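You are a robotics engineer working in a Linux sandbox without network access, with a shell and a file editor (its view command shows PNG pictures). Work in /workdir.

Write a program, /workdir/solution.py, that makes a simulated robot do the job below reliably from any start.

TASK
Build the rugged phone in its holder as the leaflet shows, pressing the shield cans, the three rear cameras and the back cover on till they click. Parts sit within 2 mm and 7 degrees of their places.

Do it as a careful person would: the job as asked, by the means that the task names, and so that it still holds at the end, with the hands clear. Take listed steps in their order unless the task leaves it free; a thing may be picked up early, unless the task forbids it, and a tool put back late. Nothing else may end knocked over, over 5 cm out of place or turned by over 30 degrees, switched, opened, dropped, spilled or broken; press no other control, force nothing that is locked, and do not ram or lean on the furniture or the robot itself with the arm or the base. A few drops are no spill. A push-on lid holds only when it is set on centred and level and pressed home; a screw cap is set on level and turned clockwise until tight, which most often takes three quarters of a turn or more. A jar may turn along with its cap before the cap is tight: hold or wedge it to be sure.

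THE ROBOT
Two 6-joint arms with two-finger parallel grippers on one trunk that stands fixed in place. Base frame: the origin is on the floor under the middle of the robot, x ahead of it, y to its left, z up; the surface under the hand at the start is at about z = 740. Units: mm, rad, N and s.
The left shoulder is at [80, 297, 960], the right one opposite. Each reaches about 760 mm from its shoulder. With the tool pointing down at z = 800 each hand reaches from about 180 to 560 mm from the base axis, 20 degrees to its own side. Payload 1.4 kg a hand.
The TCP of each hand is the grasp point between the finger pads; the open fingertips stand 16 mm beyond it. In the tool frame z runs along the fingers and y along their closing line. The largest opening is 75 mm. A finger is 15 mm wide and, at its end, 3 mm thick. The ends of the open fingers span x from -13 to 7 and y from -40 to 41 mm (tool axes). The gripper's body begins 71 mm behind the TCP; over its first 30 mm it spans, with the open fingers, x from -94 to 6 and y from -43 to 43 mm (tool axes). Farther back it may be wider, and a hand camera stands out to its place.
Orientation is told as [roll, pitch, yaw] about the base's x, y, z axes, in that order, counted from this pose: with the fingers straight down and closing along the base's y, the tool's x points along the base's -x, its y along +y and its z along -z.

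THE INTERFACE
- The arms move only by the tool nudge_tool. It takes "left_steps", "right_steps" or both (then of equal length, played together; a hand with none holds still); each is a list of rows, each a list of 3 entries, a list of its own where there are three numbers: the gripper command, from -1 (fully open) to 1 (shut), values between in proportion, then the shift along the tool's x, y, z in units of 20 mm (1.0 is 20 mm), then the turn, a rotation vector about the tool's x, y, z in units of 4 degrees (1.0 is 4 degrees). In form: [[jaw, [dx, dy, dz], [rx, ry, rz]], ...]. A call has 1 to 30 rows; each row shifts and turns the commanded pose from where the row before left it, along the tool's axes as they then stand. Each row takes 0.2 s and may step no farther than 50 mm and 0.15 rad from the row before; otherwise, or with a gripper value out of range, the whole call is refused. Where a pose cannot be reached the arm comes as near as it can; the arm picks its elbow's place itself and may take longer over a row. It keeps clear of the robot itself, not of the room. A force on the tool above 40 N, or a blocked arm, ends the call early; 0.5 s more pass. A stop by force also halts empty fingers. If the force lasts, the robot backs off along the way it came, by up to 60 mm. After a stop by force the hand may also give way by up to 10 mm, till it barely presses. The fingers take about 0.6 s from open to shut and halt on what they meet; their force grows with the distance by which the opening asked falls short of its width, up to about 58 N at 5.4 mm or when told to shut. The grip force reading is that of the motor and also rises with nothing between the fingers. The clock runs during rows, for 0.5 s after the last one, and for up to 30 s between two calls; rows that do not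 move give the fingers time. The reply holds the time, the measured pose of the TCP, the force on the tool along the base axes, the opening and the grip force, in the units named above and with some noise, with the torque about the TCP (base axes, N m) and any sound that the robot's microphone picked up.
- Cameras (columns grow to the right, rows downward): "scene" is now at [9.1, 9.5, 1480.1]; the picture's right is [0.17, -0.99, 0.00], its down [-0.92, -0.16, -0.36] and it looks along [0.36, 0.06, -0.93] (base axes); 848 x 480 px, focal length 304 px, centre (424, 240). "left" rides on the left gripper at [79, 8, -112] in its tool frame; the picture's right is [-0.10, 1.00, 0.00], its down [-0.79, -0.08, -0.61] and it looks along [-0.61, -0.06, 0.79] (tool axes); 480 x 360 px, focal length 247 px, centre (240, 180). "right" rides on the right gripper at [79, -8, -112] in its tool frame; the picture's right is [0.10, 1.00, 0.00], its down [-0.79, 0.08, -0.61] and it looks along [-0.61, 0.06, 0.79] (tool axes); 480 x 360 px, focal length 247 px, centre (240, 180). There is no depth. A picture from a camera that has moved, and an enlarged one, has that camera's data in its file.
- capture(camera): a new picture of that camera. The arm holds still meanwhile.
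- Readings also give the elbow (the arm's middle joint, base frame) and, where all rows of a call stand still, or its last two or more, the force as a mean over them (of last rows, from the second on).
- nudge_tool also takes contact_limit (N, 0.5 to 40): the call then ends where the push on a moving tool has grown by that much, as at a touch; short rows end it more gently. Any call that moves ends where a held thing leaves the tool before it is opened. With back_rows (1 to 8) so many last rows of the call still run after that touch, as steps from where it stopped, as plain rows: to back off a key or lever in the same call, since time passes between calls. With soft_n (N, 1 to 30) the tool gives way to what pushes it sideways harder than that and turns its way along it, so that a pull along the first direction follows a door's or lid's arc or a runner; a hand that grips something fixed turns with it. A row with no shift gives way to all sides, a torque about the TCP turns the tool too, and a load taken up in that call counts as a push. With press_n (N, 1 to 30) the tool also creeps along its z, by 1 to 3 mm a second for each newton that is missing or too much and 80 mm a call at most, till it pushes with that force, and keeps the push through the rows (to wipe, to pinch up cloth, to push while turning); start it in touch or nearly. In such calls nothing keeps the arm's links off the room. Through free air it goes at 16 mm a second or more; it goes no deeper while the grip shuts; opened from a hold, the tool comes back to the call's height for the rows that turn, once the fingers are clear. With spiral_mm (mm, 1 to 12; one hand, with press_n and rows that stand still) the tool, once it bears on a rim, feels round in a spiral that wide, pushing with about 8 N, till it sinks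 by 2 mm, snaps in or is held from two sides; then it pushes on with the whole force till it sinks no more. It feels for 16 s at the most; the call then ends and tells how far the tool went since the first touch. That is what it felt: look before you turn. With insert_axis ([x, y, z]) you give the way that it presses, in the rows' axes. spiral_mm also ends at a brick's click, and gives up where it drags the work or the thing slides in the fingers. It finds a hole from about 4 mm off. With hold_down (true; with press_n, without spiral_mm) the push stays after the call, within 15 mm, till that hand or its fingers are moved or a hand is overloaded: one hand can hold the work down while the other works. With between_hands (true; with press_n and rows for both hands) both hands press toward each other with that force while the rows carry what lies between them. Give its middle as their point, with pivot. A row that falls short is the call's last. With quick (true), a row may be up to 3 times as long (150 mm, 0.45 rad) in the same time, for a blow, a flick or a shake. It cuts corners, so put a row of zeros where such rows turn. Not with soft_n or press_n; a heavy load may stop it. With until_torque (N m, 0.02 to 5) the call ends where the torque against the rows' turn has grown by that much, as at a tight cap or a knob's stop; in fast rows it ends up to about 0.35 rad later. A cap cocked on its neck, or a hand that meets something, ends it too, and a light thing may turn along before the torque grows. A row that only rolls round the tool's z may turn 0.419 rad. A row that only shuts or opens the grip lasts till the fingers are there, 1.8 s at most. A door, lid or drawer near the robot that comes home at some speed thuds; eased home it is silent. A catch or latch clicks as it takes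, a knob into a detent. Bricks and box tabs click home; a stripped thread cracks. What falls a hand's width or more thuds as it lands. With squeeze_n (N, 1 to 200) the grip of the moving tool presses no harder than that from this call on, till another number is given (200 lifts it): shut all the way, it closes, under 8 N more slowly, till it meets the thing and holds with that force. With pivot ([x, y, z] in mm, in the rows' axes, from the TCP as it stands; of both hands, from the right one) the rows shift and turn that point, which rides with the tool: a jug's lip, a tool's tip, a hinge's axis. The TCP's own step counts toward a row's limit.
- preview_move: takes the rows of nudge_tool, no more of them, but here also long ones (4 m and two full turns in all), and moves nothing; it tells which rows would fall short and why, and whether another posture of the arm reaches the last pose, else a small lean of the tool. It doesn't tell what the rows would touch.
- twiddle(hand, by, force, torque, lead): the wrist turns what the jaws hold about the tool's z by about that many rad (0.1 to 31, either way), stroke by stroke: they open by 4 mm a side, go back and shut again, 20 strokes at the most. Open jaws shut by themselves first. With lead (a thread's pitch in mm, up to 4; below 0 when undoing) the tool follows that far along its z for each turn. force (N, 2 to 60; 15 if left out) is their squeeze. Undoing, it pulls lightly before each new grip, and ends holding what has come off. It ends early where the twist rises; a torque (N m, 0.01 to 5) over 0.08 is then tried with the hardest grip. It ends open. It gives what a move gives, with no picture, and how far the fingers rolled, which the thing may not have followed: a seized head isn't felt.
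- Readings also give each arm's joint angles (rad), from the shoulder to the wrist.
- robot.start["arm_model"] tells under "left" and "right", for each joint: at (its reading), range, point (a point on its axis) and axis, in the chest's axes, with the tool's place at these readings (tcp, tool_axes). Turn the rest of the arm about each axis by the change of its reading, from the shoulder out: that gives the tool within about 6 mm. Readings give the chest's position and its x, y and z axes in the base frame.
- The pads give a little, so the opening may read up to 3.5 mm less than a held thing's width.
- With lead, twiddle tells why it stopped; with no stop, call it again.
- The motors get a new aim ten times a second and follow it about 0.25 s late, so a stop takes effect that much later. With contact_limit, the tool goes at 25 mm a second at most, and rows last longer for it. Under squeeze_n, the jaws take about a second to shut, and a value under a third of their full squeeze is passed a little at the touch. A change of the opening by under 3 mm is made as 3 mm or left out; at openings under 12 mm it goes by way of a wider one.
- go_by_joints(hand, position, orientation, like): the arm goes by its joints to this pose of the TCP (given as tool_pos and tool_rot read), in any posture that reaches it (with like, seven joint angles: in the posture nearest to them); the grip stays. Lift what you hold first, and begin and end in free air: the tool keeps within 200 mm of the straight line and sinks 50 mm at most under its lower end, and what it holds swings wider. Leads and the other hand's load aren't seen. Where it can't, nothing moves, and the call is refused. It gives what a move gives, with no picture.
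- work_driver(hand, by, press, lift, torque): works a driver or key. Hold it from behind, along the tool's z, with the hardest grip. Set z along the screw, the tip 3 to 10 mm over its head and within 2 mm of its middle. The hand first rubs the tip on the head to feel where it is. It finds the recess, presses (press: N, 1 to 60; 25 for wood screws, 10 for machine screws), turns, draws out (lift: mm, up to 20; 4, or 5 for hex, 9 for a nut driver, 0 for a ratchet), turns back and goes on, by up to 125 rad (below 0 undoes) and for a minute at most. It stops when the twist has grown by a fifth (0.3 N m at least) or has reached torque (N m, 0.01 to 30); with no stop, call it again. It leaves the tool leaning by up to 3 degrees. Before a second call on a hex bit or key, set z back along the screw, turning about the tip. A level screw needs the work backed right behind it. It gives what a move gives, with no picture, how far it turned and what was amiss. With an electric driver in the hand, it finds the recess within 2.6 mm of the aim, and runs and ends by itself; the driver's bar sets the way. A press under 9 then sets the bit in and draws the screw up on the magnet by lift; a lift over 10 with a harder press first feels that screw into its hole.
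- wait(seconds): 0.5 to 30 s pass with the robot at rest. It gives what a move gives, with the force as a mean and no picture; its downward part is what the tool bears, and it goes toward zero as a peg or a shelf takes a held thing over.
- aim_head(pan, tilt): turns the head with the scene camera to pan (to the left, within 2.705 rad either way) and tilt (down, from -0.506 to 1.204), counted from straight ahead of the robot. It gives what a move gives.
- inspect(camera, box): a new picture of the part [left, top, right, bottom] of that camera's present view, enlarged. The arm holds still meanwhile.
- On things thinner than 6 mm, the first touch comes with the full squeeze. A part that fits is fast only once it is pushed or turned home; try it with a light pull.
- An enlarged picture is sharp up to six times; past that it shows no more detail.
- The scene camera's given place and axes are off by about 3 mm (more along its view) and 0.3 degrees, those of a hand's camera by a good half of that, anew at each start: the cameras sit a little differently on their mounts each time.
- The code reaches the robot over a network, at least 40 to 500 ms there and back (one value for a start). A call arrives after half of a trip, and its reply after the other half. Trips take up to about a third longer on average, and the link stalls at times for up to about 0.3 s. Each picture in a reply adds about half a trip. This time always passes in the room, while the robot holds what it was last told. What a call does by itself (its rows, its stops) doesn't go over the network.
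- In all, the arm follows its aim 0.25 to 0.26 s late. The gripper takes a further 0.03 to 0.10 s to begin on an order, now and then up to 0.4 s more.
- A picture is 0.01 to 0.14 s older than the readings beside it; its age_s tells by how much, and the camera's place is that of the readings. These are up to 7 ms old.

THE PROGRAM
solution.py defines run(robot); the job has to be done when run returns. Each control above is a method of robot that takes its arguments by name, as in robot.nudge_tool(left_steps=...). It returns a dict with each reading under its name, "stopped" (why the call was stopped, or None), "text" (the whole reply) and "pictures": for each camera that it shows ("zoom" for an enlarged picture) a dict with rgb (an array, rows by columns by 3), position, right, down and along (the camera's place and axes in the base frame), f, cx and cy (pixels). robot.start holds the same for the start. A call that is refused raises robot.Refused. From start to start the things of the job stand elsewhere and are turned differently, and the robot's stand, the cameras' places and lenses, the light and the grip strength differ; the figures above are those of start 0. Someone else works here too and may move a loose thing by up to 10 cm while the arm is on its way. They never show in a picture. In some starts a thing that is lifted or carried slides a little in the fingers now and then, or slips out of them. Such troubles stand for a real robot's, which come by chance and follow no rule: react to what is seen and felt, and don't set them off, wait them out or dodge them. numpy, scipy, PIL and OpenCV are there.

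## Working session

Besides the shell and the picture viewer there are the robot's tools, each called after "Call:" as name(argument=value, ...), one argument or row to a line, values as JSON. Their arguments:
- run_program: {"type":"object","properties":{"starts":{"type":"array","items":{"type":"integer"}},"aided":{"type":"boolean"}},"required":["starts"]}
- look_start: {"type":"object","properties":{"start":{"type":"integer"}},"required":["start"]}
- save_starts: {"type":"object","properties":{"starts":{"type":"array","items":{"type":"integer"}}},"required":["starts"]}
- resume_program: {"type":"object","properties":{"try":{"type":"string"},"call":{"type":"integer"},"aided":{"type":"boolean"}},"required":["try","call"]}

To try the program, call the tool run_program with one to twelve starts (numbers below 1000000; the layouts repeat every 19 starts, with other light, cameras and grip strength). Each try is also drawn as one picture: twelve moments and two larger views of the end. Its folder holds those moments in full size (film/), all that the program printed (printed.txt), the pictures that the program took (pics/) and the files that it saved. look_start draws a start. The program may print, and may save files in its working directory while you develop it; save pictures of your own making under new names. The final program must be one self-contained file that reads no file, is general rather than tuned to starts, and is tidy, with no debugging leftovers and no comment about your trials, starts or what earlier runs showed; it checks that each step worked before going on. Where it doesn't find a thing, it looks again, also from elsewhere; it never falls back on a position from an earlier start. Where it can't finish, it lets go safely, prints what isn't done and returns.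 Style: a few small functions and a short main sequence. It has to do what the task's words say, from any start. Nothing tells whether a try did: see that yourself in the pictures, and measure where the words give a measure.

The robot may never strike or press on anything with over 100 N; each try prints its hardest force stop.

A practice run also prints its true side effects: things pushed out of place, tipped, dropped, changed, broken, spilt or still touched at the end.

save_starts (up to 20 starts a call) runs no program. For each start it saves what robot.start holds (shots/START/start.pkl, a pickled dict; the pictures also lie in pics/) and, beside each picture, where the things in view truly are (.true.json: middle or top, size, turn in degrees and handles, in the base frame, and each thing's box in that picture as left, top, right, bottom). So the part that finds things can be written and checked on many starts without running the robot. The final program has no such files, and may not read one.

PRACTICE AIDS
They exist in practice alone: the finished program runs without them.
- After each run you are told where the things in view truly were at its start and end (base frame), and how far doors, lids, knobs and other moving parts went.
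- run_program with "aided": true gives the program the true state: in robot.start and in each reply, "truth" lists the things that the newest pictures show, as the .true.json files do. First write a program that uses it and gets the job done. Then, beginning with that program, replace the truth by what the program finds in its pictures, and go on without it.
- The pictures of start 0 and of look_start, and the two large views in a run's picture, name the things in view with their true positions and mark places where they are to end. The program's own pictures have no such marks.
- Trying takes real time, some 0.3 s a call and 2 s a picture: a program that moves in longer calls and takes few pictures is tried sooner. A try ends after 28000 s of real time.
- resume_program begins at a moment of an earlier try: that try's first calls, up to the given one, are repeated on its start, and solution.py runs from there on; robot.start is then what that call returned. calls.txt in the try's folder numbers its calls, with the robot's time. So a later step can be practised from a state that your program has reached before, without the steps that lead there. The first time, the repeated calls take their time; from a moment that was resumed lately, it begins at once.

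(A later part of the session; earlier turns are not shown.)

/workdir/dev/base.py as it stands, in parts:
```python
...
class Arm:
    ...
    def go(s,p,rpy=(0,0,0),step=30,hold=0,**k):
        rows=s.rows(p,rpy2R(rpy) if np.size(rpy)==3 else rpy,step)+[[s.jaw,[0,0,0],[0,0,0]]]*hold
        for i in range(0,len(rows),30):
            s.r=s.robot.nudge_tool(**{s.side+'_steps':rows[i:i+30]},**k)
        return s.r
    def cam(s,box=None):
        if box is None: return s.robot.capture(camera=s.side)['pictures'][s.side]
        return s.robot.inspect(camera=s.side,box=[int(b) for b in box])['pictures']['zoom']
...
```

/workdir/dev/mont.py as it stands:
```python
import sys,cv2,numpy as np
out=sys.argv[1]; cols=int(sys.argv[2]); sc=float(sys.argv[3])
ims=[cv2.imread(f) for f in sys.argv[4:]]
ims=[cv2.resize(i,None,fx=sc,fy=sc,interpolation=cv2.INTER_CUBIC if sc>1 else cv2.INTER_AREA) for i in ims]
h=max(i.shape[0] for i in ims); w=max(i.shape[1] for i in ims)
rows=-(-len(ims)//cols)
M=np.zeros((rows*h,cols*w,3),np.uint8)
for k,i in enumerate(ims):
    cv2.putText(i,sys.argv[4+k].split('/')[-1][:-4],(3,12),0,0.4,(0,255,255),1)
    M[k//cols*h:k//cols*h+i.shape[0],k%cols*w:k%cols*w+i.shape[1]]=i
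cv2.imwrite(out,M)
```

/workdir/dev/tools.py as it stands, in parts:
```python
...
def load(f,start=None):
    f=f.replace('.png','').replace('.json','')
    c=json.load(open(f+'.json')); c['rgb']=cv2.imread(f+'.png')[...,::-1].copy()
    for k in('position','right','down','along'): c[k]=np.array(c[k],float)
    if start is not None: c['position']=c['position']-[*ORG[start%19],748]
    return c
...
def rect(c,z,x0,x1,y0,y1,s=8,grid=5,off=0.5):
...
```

View /workdir/v/a.png

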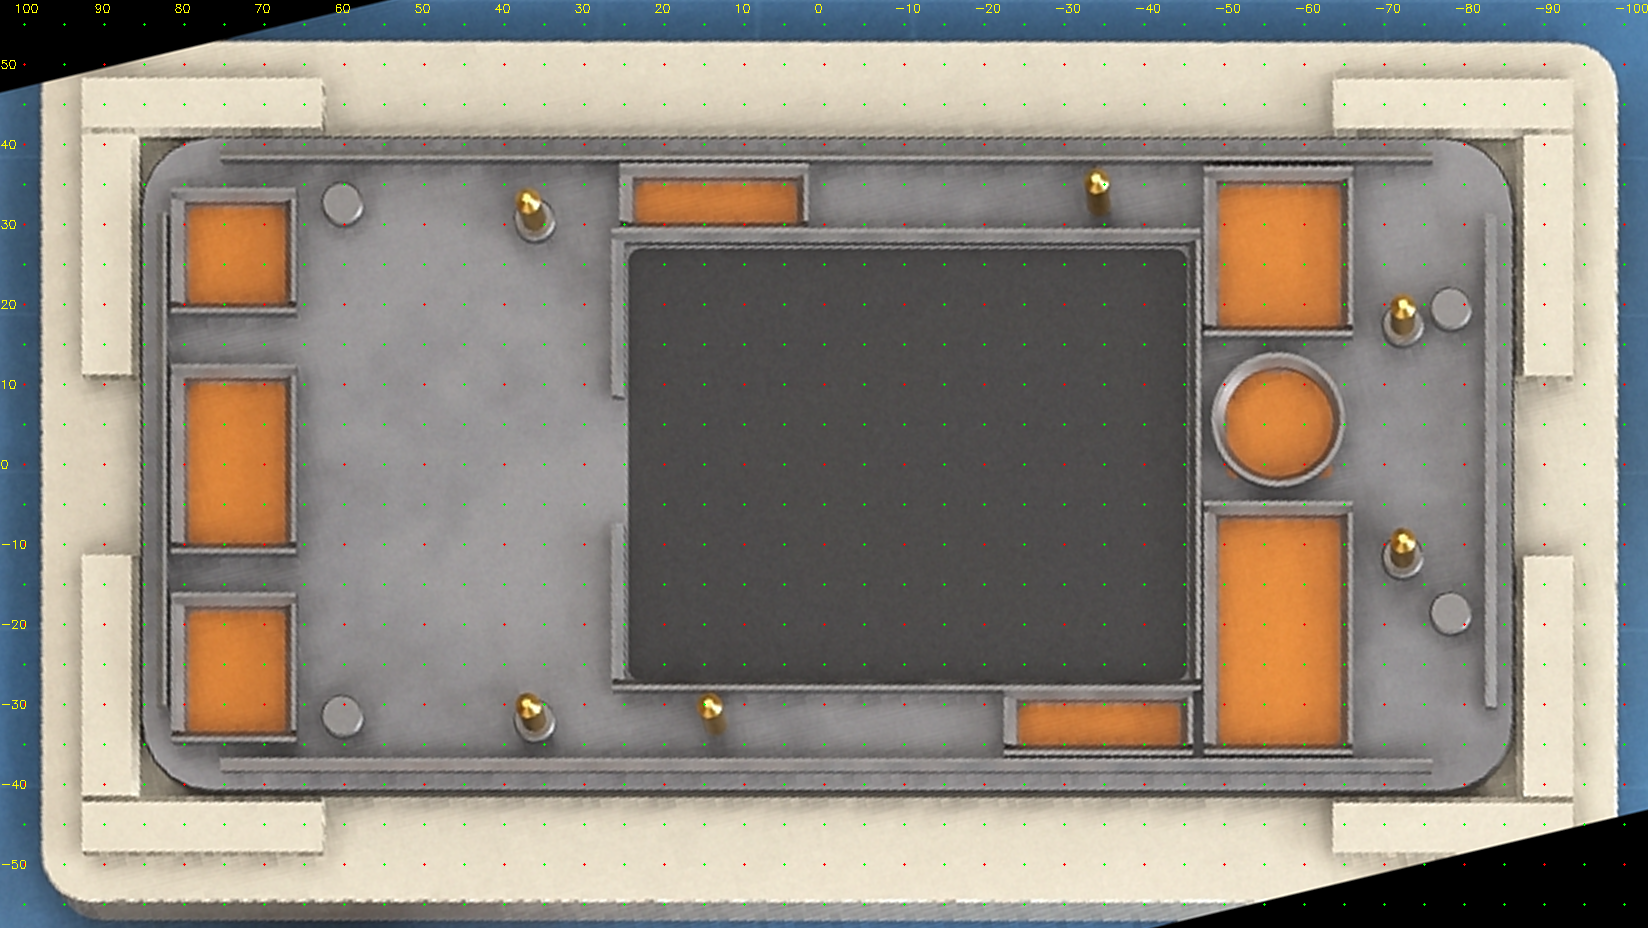

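```bash
cd /workdir; cat > dev/kin.py <<'E'
import numpy as np, pickle
from scipy.spatial.transform import Rotation as Rot
R0=np.diag([-1.,1,-1])
def pose(p,R):
    T=np.eye(4); T[:3,:3]=R; T[:3,3]=p; return T
class Kin:
    def __init__(s,start,side):
        m=start['arm_model'][side]; use=[0,1,3,4,5,6]
        chest=np.array(start['chest position'])
        s.at=np.array(m['at'])[use]; s.lo,s.hi=np.array(m['range'])[use].T
        s.pt=np.array(m['point'])[use]+[0,0,960]; s.ax=np.array(m['axis'])[use]
        s.ax/=np.linalg.norm(s.ax,axis=1)[:,None]
        s.T0=pose(np.array(m['tcp'])+[0,0,960],Rot.from_matrix(np.array(m['tool_axes']).T).as_matrix())
    def fk(s,q):
        q=np.atleast_2d(q); n=len(q)
        R=np.tile(np.eye(3),(n,1,1)); t=np.zeros((n,3)); A=[];P=[]
        for i in range(6):
            A.append(R@s.ax[i]); P.append(R@s.pt[i]+t)
            R=R@Rot.from_rotvec(np.outer(q[:,i]-s.at[i],s.ax[i])).as_matrix()
            t=P[-1]-R@s.pt[i]
        p=R@s.T0[:3,3]+t
        J=np.stack([np.hstack([np.cross(a,p-c),a]) for a,c in zip(A,P)],-1)
        return p,R@s.T0[:3,:3],J
    def ik(s,p,R,q0=None,it=40):
        p=np.atleast_2d(p); n=len(p); R=np.broadcast_to(R,(n,3,3))
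        if q0 is None:
            az=np.arctan2(p[:,1]-s.pt[0,1],p[:,0]-s.pt[0,0]); sg=np.sign(s.ax[0,2])
            yaw=np.arctan2(-R[:,0,1],R[:,1,1])
            q=np.stack([az*sg,0*az+.8,0*az+1.3,0*az+1,0*az+1.57,np.clip((yaw-az)*np.sign(s.ax[5,2]),-2,2)],1)
        else: q=np.array(np.broadcast_to(q0,(n,6)))
        W=np.array([1,1,1,200,200,200.])
        for k in range(it):
            pp,RR,J=s.fk(q)
            e=np.hstack([p-pp,Rot.from_matrix(R@RR.transpose(0,2,1)).as_rotvec()])*W
            J=J*W[:,None]
            d=np.linalg.solve(J.transpose(0,2,1)@J+np.eye(6)*4,(J.transpose(0,2,1)@e[...,None]))[...,0]
            d/=np.maximum(1,np.abs(d).max(1)/.3)[:,None]
            q=np.clip(q+d,s.lo,s.hi)
        return q,np.linalg.norm(e,axis=1)
def toolR(yaw,tilt): return Rot.from_euler('yz',[-tilt,yaw],degrees=True).as_matrix()@R0
E
cat > dev/reach.py <<'E'
import sys; sys.path.insert(0,'dev')
from kin import *; from tools import ORG
st=pickle.load(open('shots/0/start.pkl','rb'))
K={s:Kin(st,s) for s in('left','right')}
# name: src, dst, turn needed (+-90 ok both), allowed dst tool yaw classes (0 = closing along y, 90 = closing along x)
P={'board':((3,160),(0,47.5),0,[0]),'phones':((43,322),(-25.5,73.5),0,[0,90]),'ear':((43,225),(0.5,73.5),90,[0,90]),'selfie':((43,275),(26.5,73.5),0,[0,90]),
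'lcan':((-27,225),(-15,37),0,[0,90]),'scan':((-27,275),(17,37),90,[0,90]),'camL':((-97,225),(-22,54),0,[0,90]),'camM':((-97,275),(0,54),0,[0,90]),'camS':((-97,322),(22,54),0,[0,90]),
'spk':((43,-255),(-20.5,-56.5),0,[0,90]),'vib':((43,-315),(5.5,-56.5),0,[0,90]),'sim':((-22,-255),(26.5,-56.5),90,[0,90]),'port':((-127,-255),(0,-73),0,[0,90]),'guard':((-127,-315),(0,-73),0,[0,90]),
'antF':((-12,-315),(32.5,13.5),0,[0,90]),'antN':((-57,-315),(-32,-34),0,[0,90]),'bat':((13,-168),(0,-10),0,[90]),'coil':((-122,-170),(0,-10),0,[0,90]),'cover':((-150,0),(0,0),0,[90])}
tilts=[0,-10,10,15,20,25,30,35,40,45,50]
def ok(side,xy,yaw,z):
    R=np.array([toolR(yaw,t) for t in tilts]*2)
    tip=np.array([[*xy,z]]*len(tilts)+[[*xy,z+30]]*len(tilts))
    p=tip-R[:,:,2]*14
    q,e=K[side].ik(p,R)
    good=(e<.5)&(q[:,2]>0.55)&((q-K[side].lo).min(1)>.06)&((K[side].hi-q).min(1)>.06)
    return good[:len(tilts)]&good[len(tilts):]
def first(g): 
    i=np.flatnonzero(g); return tilts[i[0]] if len(i) else None
for s in (1,12,2,17,9,14,11,0):
    O=np.array(ORG[s]); print('start',s,O)
    for n,(a,b,turn,cl) in P.items():
        out=[]
        for side in('left','right'):
            for yaw in(0,90,-90):
                if abs(yaw) not in cl: continue
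                d=ok(side,O+b,yaw,768)
                if not d.any(): continue
                best=None
                for y0 in ([yaw] if not turn else [yaw-90,yaw+90]):
                    t=first(ok(side,O+a,y0,758)&d)
                    if t is not None and (best is None or t<best): best=t
                out.append(f"{side[0]}{yaw}:{first(d)}/{best}")
        print('  ',n,' '.join(out))
E
python3 dev/reach.py
```

```text
start 1 [560 -64]
   board l0:30/30 r0:25/45
   phones l0:20/20 l-90:30/None r0:25/None r90:30/None
   ear l0:25/None l-90:40/40 r0:30/None r90:45/None
   selfie l0:35/35 r0:35/None
   lcan l0:30/30 l-90:40/40 r0:20/None r90:30/None r-90:-10/None
   scan l0:35/35 r0:30/None r90:45/None
   camL l0:25/25 l-90:35/35 r0:20/45 r90:30/40
   camM l0:30/30 l-90:45/45 r0:25/None r90:40/50
   camS l0:35/35 r0:30/None r90:50/None
   spk l0:50/None r0:10/15 r90:10/None r-90:0/None
   vib r0:15/20 r90:25/None r-90:-10/None
   sim r0:20/20 r90:45/45
   port r0:15/15 r90:15/15 r-90:0/0
   guard r0:15/15 r90:15/15 r-90:0/0
   antF l0:45/None r0:30/30
   antN l0:40/None l-90:45/None r0:10/10 r90:10/10 r-90:0/0
   bat r90:30/30 r-90:-10/-10
   coil l0:40/None r0:20/20 r90:30/30 r-90:-10/-10
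   cover l-90:50/50 r90:30/30 r-90:-10/None
start 12 [560 136]
   board l0:10/10
   phones l0:10/20 l90:0/None l-90:0/None
   ear l0:10/None l90:0/20 l-90:0/20
   selfie l0:15/20
   lcan l0:10/10 l90:0/0 l-90:0/0
   scan l0:15/15 l90:-10/None l-90:25/25
   camL l0:10/10 l90:0/0 l-90:0/0
   camM l0:10/10 l90:0/0 l-90:10/10
   camS l0:15/15 l90:-10/-10 l-90:30/None
   spk l0:15/None l90:0/None l-90:15/None r0:40/40 r90:45/None
   vib l0:20/None l90:-10/None l-90:30/None r0:45/45
   sim l0:25/None l-90:45/45 r0:50/50
   port l0:20/25 l90:-10/None l-90:30/30 r0:40/40 r90:50/50
   guard l0:20/45 l90:-10/None l-90:30/35 r0:40/40 r90:50/50
   antF l0:20/None
   antN l0:10/None l90:0/None l-90:10/None r0:40/40 r90:45/45
   bat l90:0/None l-90:20/50
   coil l0:15/15 l90:0/None l-90:20/20
   cover l90:0/0 l-90:15/15
start 2 [510 -14]
   board l0:15/15 r0:25/50
   phones l0:10/10 l90:-10/-10 l-90:0/0 r0:25/None r90:25/None
   ear l0:10/10 l90:0/None l-90:10/10 r0:30/None r90:30/None
   selfie l0:15/15 l90:0/0 l-90:20/20 r0:35/None r90:40/None
   lcan l0:10/10 l-90:10/10 r0:20/None r90:20/None
   scan l0:20/20 l90:-10/-10 l-90:20/20 r0:25/None r90:30/None
   camL l0:10/10 l90:-10/-10 l-90:10/10 r0:20/None r90:20/40
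   camM l0:10/10 l90:-10/-10 l-90:10/10 r0:25/None r90:30/50
   camS l0:15/15 l90:-10/-10 l-90:20/20 r0:30/None r90:35/None
   spk l0:25/None l-90:30/None r0:10/10 r90:0/0 r-90:0/0
   vib l0:30/None l-90:35/None r0:10/10 r90:10/10 r-90:0/0
   sim l0:35/None l-90:45/None r0:15/15 r90:15/15 r-90:0/0
   port l0:35/None l-90:40/45 r0:10/10 r90:0/0 r-90:0/0
   guard l0:35/None l-90:40/None r0:10/10 r90:0/0 r-90:0/0
   antF l0:25/None l-90:35/None r0:25/25 r90:35/35
   antN l0:20/None l-90:20/None r0:10/10 r90:0/0 r-90:-10/-10
   bat l-90:25/None r90:15/15 r-90:-10/-10
   coil l0:20/40 l-90:25/30 r0:15/15 r90:15/15 r-90:-10/-10
   cover l-90:25/25 r90:15/15
start 17 [510 136]
   board l0:0/0
   phones l0:0/10 l90:0/10 l-90:0/0
   ear l0:0/0 l90:0/10 l-90:0/10
   selfie l0:10/10 l90:0/0 l-90:0/0
   lcan l0:0/0 l90:0/0 l-90:0/0 r90:50/None
   scan l0:10/10 l90:0/0 l-90:0/0
   camL l0:0/0 l90:0/0 l-90:0/0 r90:50/None
   camM l0:0/0 l90:0/0 l-90:0/0
   camS l0:10/10 l90:0/0 l-90:0/0
   spk l0:10/50 l90:0/None l-90:0/None r0:30/30 r90:30/30
   vib l0:10/None l90:0/None l-90:10/None r0:35/35 r90:40/40
   sim l0:15/35 l90:0/None l-90:15/35 r0:35/35 r90:45/45
   port l0:10/15 l90:0/None l-90:10/15 r0:30/30 r90:35/35
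   guard l0:10/35 l90:0/None l-90:10/25 r0:30/30 r90:35/35
   antF l0:10/None l90:0/None l-90:0/50
   antN l0:0/50 l90:0/None l-90:0/40 r0:30/30 r90:30/30
   bat l90:0/None l-90:0/30 r90:45/45
   coil l0:10/10 l90:0/None l-90:0/0 r0:45/45 r90:45/45
   cover l90:0/0 l-90:0/0 r90:45/45
start 9 [510  86]
   board l0:0/0 r0:45/None
   phones l0:0/10 l90:0/0 l-90:0/0 r0:50/None r90:45/None
   ear l0:0/0 l90:0/10 l-90:0/10 r90:50/None
   selfie l0:10/10 l90:0/0 l-90:0/0
   lcan l0:0/0 l90:0/0 l-90:0/0 r0:40/None r90:40/None
   scan l0:10/10 l90:0/0 l-90:0/0 r0:45/None r90:50/None
   camL l0:0/0 l90:0/0 l-90:0/0 r0:45/None r90:40/None
   camM l0:0/0 l90:0/0 l-90:0/0 r0:45/None r90:50/None
   camS l0:10/10 l90:0/0 l-90:0/0 r0:50/None
   spk l0:10/None l-90:10/None r0:20/20 r90:20/20
   vib l0:15/None l90:-10/None l-90:15/None r0:25/25 r90:30/30
   sim l0:20/45 l90:-10/None l-90:25/50 r0:30/30 r90:35/35
   port l0:15/30 l-90:20/25 r0:20/20 r90:25/25
   guard l0:15/None l-90:20/40 r0:20/20 r90:25/25
   antF l0:15/None l90:0/None l-90:15/None r0:45/45 r90:50/50
   antN l0:10/None l90:-10/None l-90:0/50 r0:20/20 r90:20/20
   bat l90:0/None l-90:10/40 r90:35/35
   coil l0:10/10 l90:0/None l-90:10/10 r0:30/30 r90:35/35
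   cover l90:0/None l-90:0/0 r90:35/35
start 14 [510  36]
   board l0:10/10 r0:35/None
   phones l0:0/10 l90:0/0 l-90:0/0 r0:35/None r90:35/None
   ear l0:10/10 l90:0/10 l-90:0/10 r0:40/None r90:40/None
   selfie l0:10/10 l90:0/0 l-90:10/10 r0:45/None r90:50/None
   lcan l0:10/10 l90:0/0 l-90:0/0 r0:25/None r90:30/None
   scan l0:10/10 l90:0/0 l-90:10/10 r0:35/None r90:40/None
   camL l0:0/0 l90:0/0 l-90:0/0 r0:30/None r90:30/50
   camM l0:10/10 l90:0/0 l-90:0/0 r0:35/None r90:40/None
   camS l0:10/10 l90:0/0 l-90:10/10 r0:40/None r90:45/None
   spk l0:15/None l-90:20/None r0:10/10 r90:10/10
   vib l0:20/None l-90:25/None r0:15/15 r90:20/20 r-90:-10/-10
   sim l0:25/None l-90:35/None r0:20/20 r90:25/25 r-90:-10/-10
   port l0:25/None l-90:30/35 r0:10/10 r90:10/10 r-90:-10/-10
   guard l0:25/None l-90:30/50 r0:10/10 r90:10/10 r-90:-10/-10
   antF l0:20/None l90:-10/None l-90:25/None r0:35/35 r90:40/40
   antN l0:10/None l-90:10/None r0:10/10 r90:10/10
   bat l90:-10/None l-90:15/50 r90:25/25
   coil l0:15/20 l90:-10/None l-90:15/20 r0:20/20 r90:25/25
   cover l90:-10/None l-90:15/15 r90:30/30
start 11 [460 -14]
   board l0:0/0 r0:10/40
   phones l0:0/0 l90:-10/-10 l-90:0/0 r0:10/None r90:10/None
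   ear l0:0/0 l90:-10/None l-90:0/0 r0:15/None r90:20/None
   selfie l0:10/10 l90:-10/-10 l-90:0/0 r0:25/None r90:25/None
   lcan l0:0/0 l-90:0/0 r0:10/None r90:10/45
   scan l0:10/10 l-90:10/10 r0:15/None r90:15/None
   camL l0:0/0 l-90:0/0 r0:10/45 r90:10/30
   camM l0:0/0 l-90:0/0 r0:15/None r90:15/40
   camS l0:10/10 l90:-10/-10 l-90:0/0 r0:20/None r90:20/None
   spk l0:15/None l-90:15/None r0:0/0 r90:0/0 r-90:-10/-10
   vib l0:20/None l-90:20/None r0:0/0 r90:0/0 r-90:-10/-10
   sim l0:25/None l-90:25/None r0:10/10 r90:0/0 r-90:0/0
   port l0:25/None l-90:25/40 r0:0/0 r90:0/0 r-90:0/0
   guard l0:25/None l-90:25/None r0:0/0 r90:0/0 r-90:0/0
   antF l0:15/None l-90:15/None r0:15/15 r90:15/15
   antN l0:10/None l-90:10/None r0:0/0 r90:0/0
   bat l-90:10/45 r90:0/0
   coil l0:10/30 l-90:10/20 r0:10/10 r90:0/0
   cover l-90:10/10 r90:0/0
start 0 [410  86]
   board l0:0/0 r0:25/None
   phones l0:0/0 l90:0/0 l-90:0/0 r0:30/None r90:25/None
   ear l0:0/0 l90:0/0 l-90:0/0 r0:35/None r90:30/None
   selfie l0:0/0 l90:0/0 l-90:0/0 r0:40/None r90:35/None
   lcan l0:0/0 l90:0/0 l-90:0/0 r0:20/None r90:20/None
   scan l0:0/0 l90:0/0 l-90:0/0 r0:25/None r90:25/None
   camL l0:0/0 l90:0/0 l-90:0/0 r0:25/None r90:20/45
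   camM l0:0/0 l90:0/0 l-90:0/0 r0:25/None r90:25/None
   camS l0:0/0 l90:0/0 l-90:0/0 r0:30/None r90:30/None
   spk l0:0/45 l-90:0/40 r0:0/0 r90:0/0
   vib l0:0/None l-90:0/50 r0:0/0 r90:0/0
   sim l0:0/25 l-90:0/30 r0:10/10 r90:10/10
   port l0:0/10 l-90:0/10 r0:0/0 r90:0/0
   guard l0:0/50 l-90:0/25 r0:0/0 r90:0/0
   antF l0:0/None l90:0/None l-90:0/40 r0:25/25 r90:20/20
   antN l0:0/None l-90:0/35 r0:0/0 r90:0/0
   bat l90:-10/None l-90:0/15 r90:10/10
   coil l0:0/0 l90:-10/None l-90:0/0 r0:10/10 r90:10/10
   cover l90:-10/None l-90:0/0 r90:10/10
```

```bash
cd /workdir; cat >> dev/base.py <<'E'
def toolR(yaw,tilt): return Rot.from_euler('yz',[-tilt,yaw],degrees=True).as_matrix()@R0
E
cat > dev/e3.py <<'E'
def run(robot):
    L=Arm(robot,'left'); R=Arm(robot,'right')
    O=np.array([410,86,748.])
    R.go([200,-450,1000])
    L.jaw=-1
    log=[]
    def views(A,p,yaw,tilt,boxes):
        A.go(O+p,toolR(yaw,tilt),hold=2)
        c=A.cam(); log.append(({k:v for k,v in A.r.items() if k!='pictures'},))
        for b in boxes: A.cam(b)
    tiles=[[x,y,x+120,y+90] for y in (10,90) for x in (80,180,280)]
    L.go(O+[0,50,160])
    for p,yaw,tilt in [([20,55,65],0,0),([20,-55,65],0,0),([0,-80,65],-90,0),([0,10,65],-90,0),([0,60,65],60,0),([30,0,60],0,25),([20,160,60],0,0),([0,130,60],-90,0)]:
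        views(L,p,yaw,tilt,tiles)
    pickle.dump(log,open('log.pkl','wb'))
E
cat dev/base.py dev/e3.py > solution.py
```

```text
(no output)
```

Call:
run_program(
  starts=[13],
)

```text
start 13: the program ran to its end; ended at 44 s after 66 calls; force stops 0; side effects: none; picture: runs/008_start13/film.png
truly, at the start (base frame, mm): earpiece middle [453.0, 311.0, 759.0], turned 0.0 degrees; selfie camera middle [453.0, 361.0, 759.0], turned -90.0 degrees; headphone socket middle [453.0, 408.0, 759.0], turned -90.0 degrees; loudspeaker middle [453.0, -169.0, 759.0], turned -90.0 degrees; vibration motor middle [453.0, -229.0, 759.0], turned -90.0 degrees; sim reader middle [388.0, -169.0, 759.0], turned 0.0 degrees; antenna strip middle [398.0, -229.0, 759.0], turned -90.0 degrees; antenna strip middle [353.0, -229.0, 759.0], turned -90.0 degrees; main board middle [413.0, 246.0, 758.0], turned -90.0 degrees; camera bracket middle [220.0, 344.0, 751.0], turned 178.0 degrees; charge port board middle [283.0, -169.0, 758.0], turned -90.0 degrees; port guard middle [283.0, -229.0, 759.0], turned -90.0 degrees; flat battery middle [423.0, -82.0, 760.0], turned -90.0 degrees; charging coil middle [288.0, -84.0, 758.0], turned -90.0 degrees; long shield can middle [383.0, 311.0, 758.0], turned -90.0 degrees; short shield can middle [383.0, 361.0, 758.0], turned 0.0 degrees
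truly, at the end (base frame, mm): earpiece middle [453.0, 311.0, 759.0], turned 0.0 degrees; loudspeaker middle [453.0, -169.0, 759.0], turned -90.0 degrees; vibration motor middle [453.0, -229.0, 759.0], turned -90.0 degrees; sim reader middle [388.0, -169.0, 759.0], turned 0.0 degrees; antenna strip middle [398.0, -229.0, 759.0], turned -90.0 degrees; antenna strip middle [353.0, -229.0, 759.0], turned -90.0 degrees; main board middle [413.0, 246.0, 758.0], turned -90.0 degrees; camera bracket middle [220.0, 344.0, 751.0], turned 178.0 degrees; charge port board middle [283.0, -169.0, 758.0], turned -90.0 degrees; port guard middle [283.0, -229.0, 759.0], turned -90.0 degrees; flat battery middle [423.0, -82.0, 760.0], turned -90.0 degrees; charging coil middle [288.0, -84.0, 758.0], turned -90.0 degrees; long shield can middle [383.0, 311.0, 758.0], turned -90.0 degrees; large camera middle [313.0, 311.0, 760.0], turned -90.0 degrees; medium camera middle [313.0, 361.0, 760.0], turned -90.0 degrees; small camera middle [313.0, 408.0, 760.0], turned -90.0 degrees
```

```bash
cd /workdir; ls runs/008*/pics | grep png | tr '\n' ' '; python3 dev/mont.py v/a.png 4 1 runs/008*/pics/*_left.png
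```

```text
000_left.png 000_right.png 000_scene.png 005_left.png 006_zoom.png 007_zoom.png 008_zoom.png 009_zoom.png 010_zoom.png 011_zoom.png 014_left.png 015_zoom.png 016_zoom.png 017_zoom.png 018_zoom.png 019_zoom.png 020_zoom.png 023_left.png 024_zoom.png 025_zoom.png 026_zoom.png 027_zoom.png 028_zoom.png 029_zoom.png 031_left.png 032_zoom.png 033_zoom.png 034_zoom.png 035_zoom.png 036_zoom.png 037_zoom.png 041_left.png 042_zoom.png 043_zoom.png 044_zoom.png 045_zoom.png 046_zoom.png 047_zoom.png 049_left.png 050_zoom.png 052_zoom.png 053_zoom.png 054_zoom.png 055_zoom.png 056_zoom.png 058_left.png 059_zoom.png 060_zoom.png 061_zoom.png 062_zoom.png 063_zoom.png 064_zoom.png 067_left.png 068_zoom.png 069_zoom.png 070_zoom.png 071_zoom.png 073_zoom.png 074_zoom.png 
```

View /workdir/v/a.png

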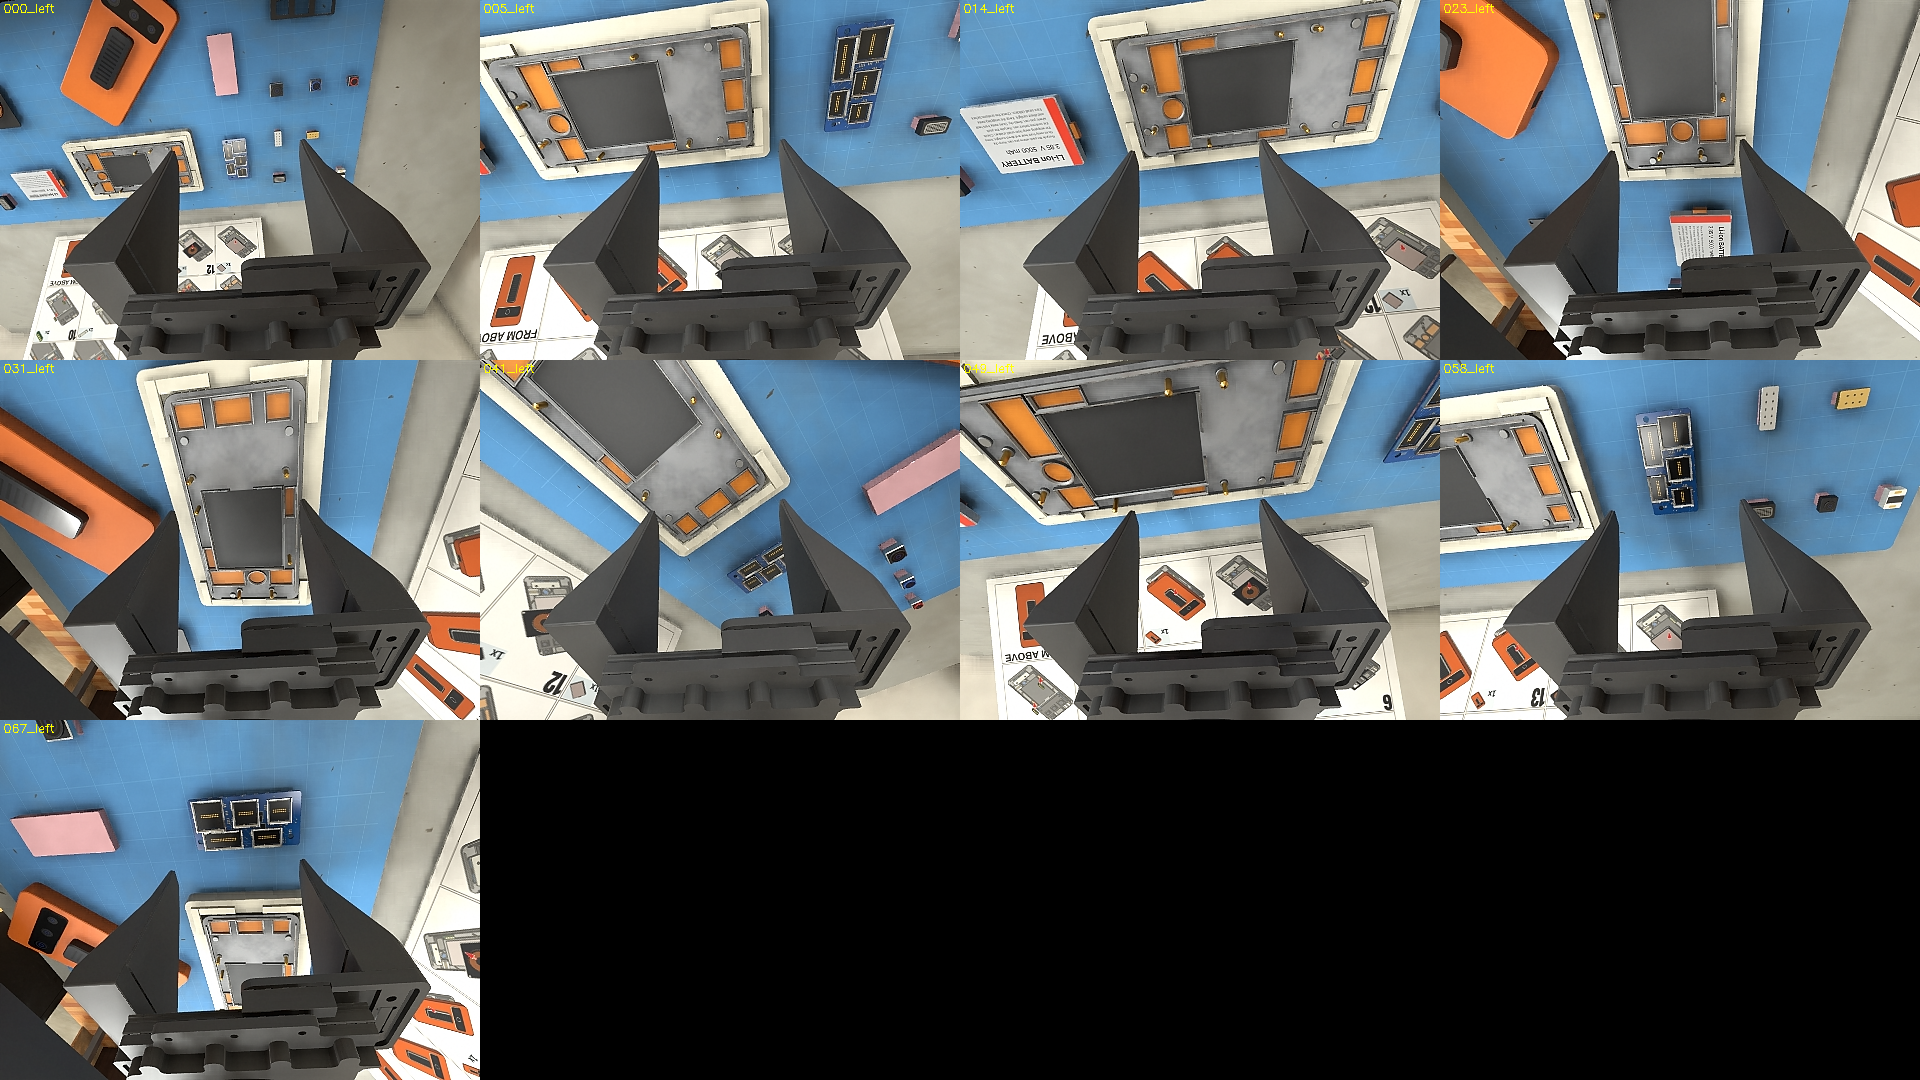

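```bash
cd /workdir; python3 dev/mont.py v/a.png 3 1.3 runs/008*/pics/0{07,10,28,44,46,59,62,69,70}_zoom.png
```

```text
(no output)
```

View /workdir/v/a.png

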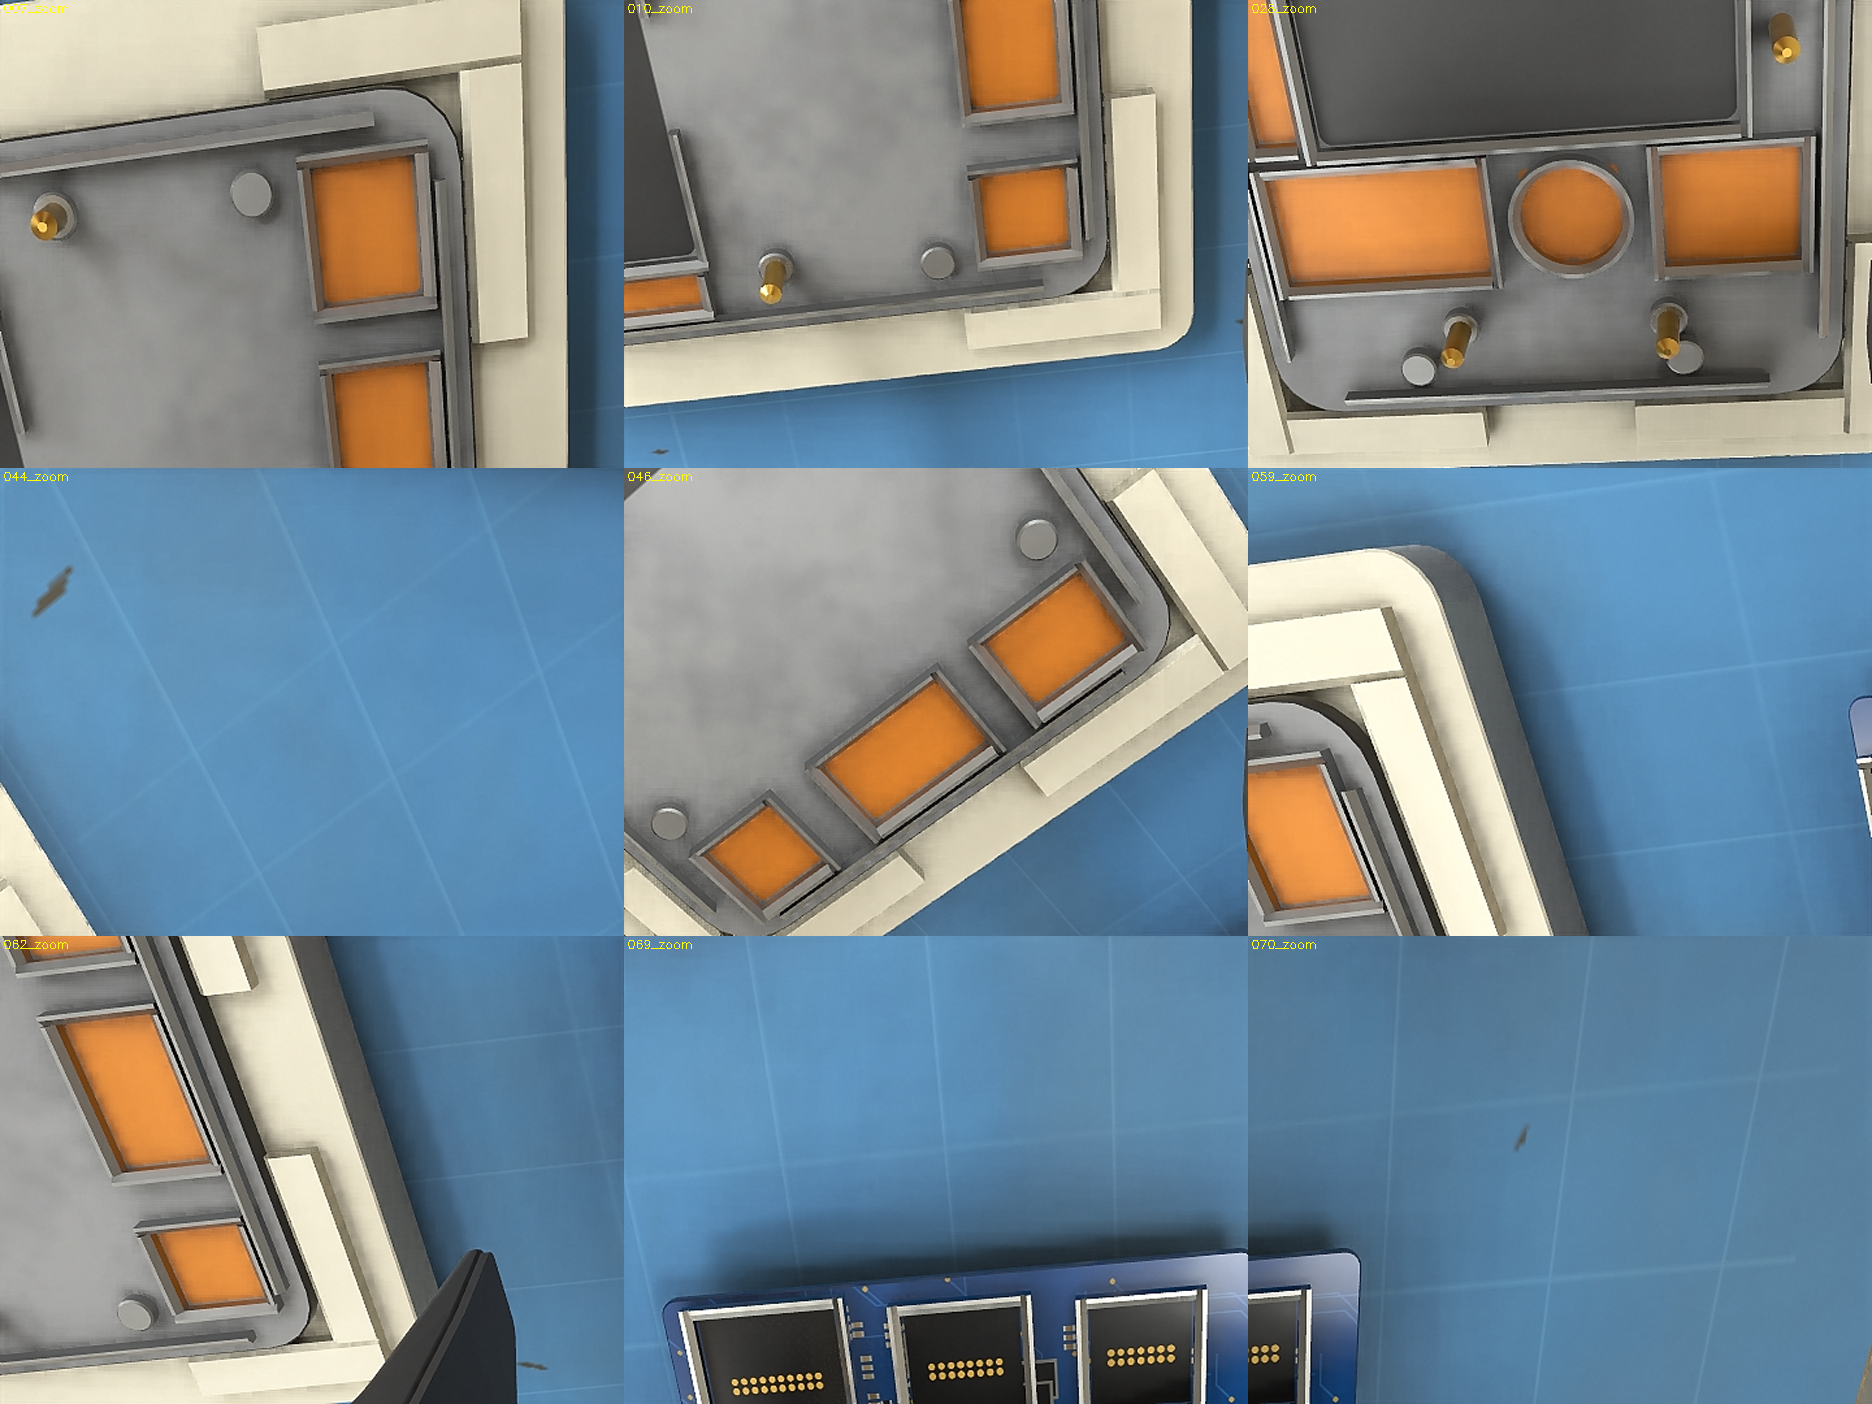

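```bash
cd /workdir; python3 -c "
import sys; sys.path.insert(0,'dev')
from tools import *
fs=sorted(glob.glob('runs/007_start14/pics/*zoom.png'))
M=None
for f in fs:
    c=load(f,14); im=rect(c,0,-225,100,-375,385,2.5,grid=0)
    m=im.sum(2)>0; m=cv2.erode(m.astype('uint8'),np.ones((5,5)))>0
    if M is None: M=im
    M[m]=im[m]
s=2.5
for x in range(-220,100,20): cv2.putText(M,str(x),(0,int((100-x)*s)+4),0,0.4,(0,255,255),1); cv2.line(M,(30,int((100-x)*s)),(50,int((100-x)*s)),(0,0,255))
for y in range(-360,385,20): cv2.putText(M,str(y),(int((385-y)*s)-12,12),0,0.4,(0,255,255),1); cv2.line(M,(int((385-y)*s),14),(int((385-y)*s),50),(0,0,255))
cv2.imwrite('v/a.png',M)
def crop(k,z,x,y,hx,hy,s=10):
    c=load(f'runs/007_start14/pics/{k:03d}_zoom',14); c['position']=c['position']-[x,y,0]
    return rect(c,z,-hx,hx,-hy,hy,s)
ims=[crop(8,11.5,3,160,40,22),crop(14,10,-122,-170,40,32),crop(15,10,-127,-255,40,12),crop(15,14,-127,-315,40,12),crop(12,15.5,13,-168,40,42)]
cv2.imwrite('v/b.png',np.hstack(ims))
"
```

```text
(no output)
```

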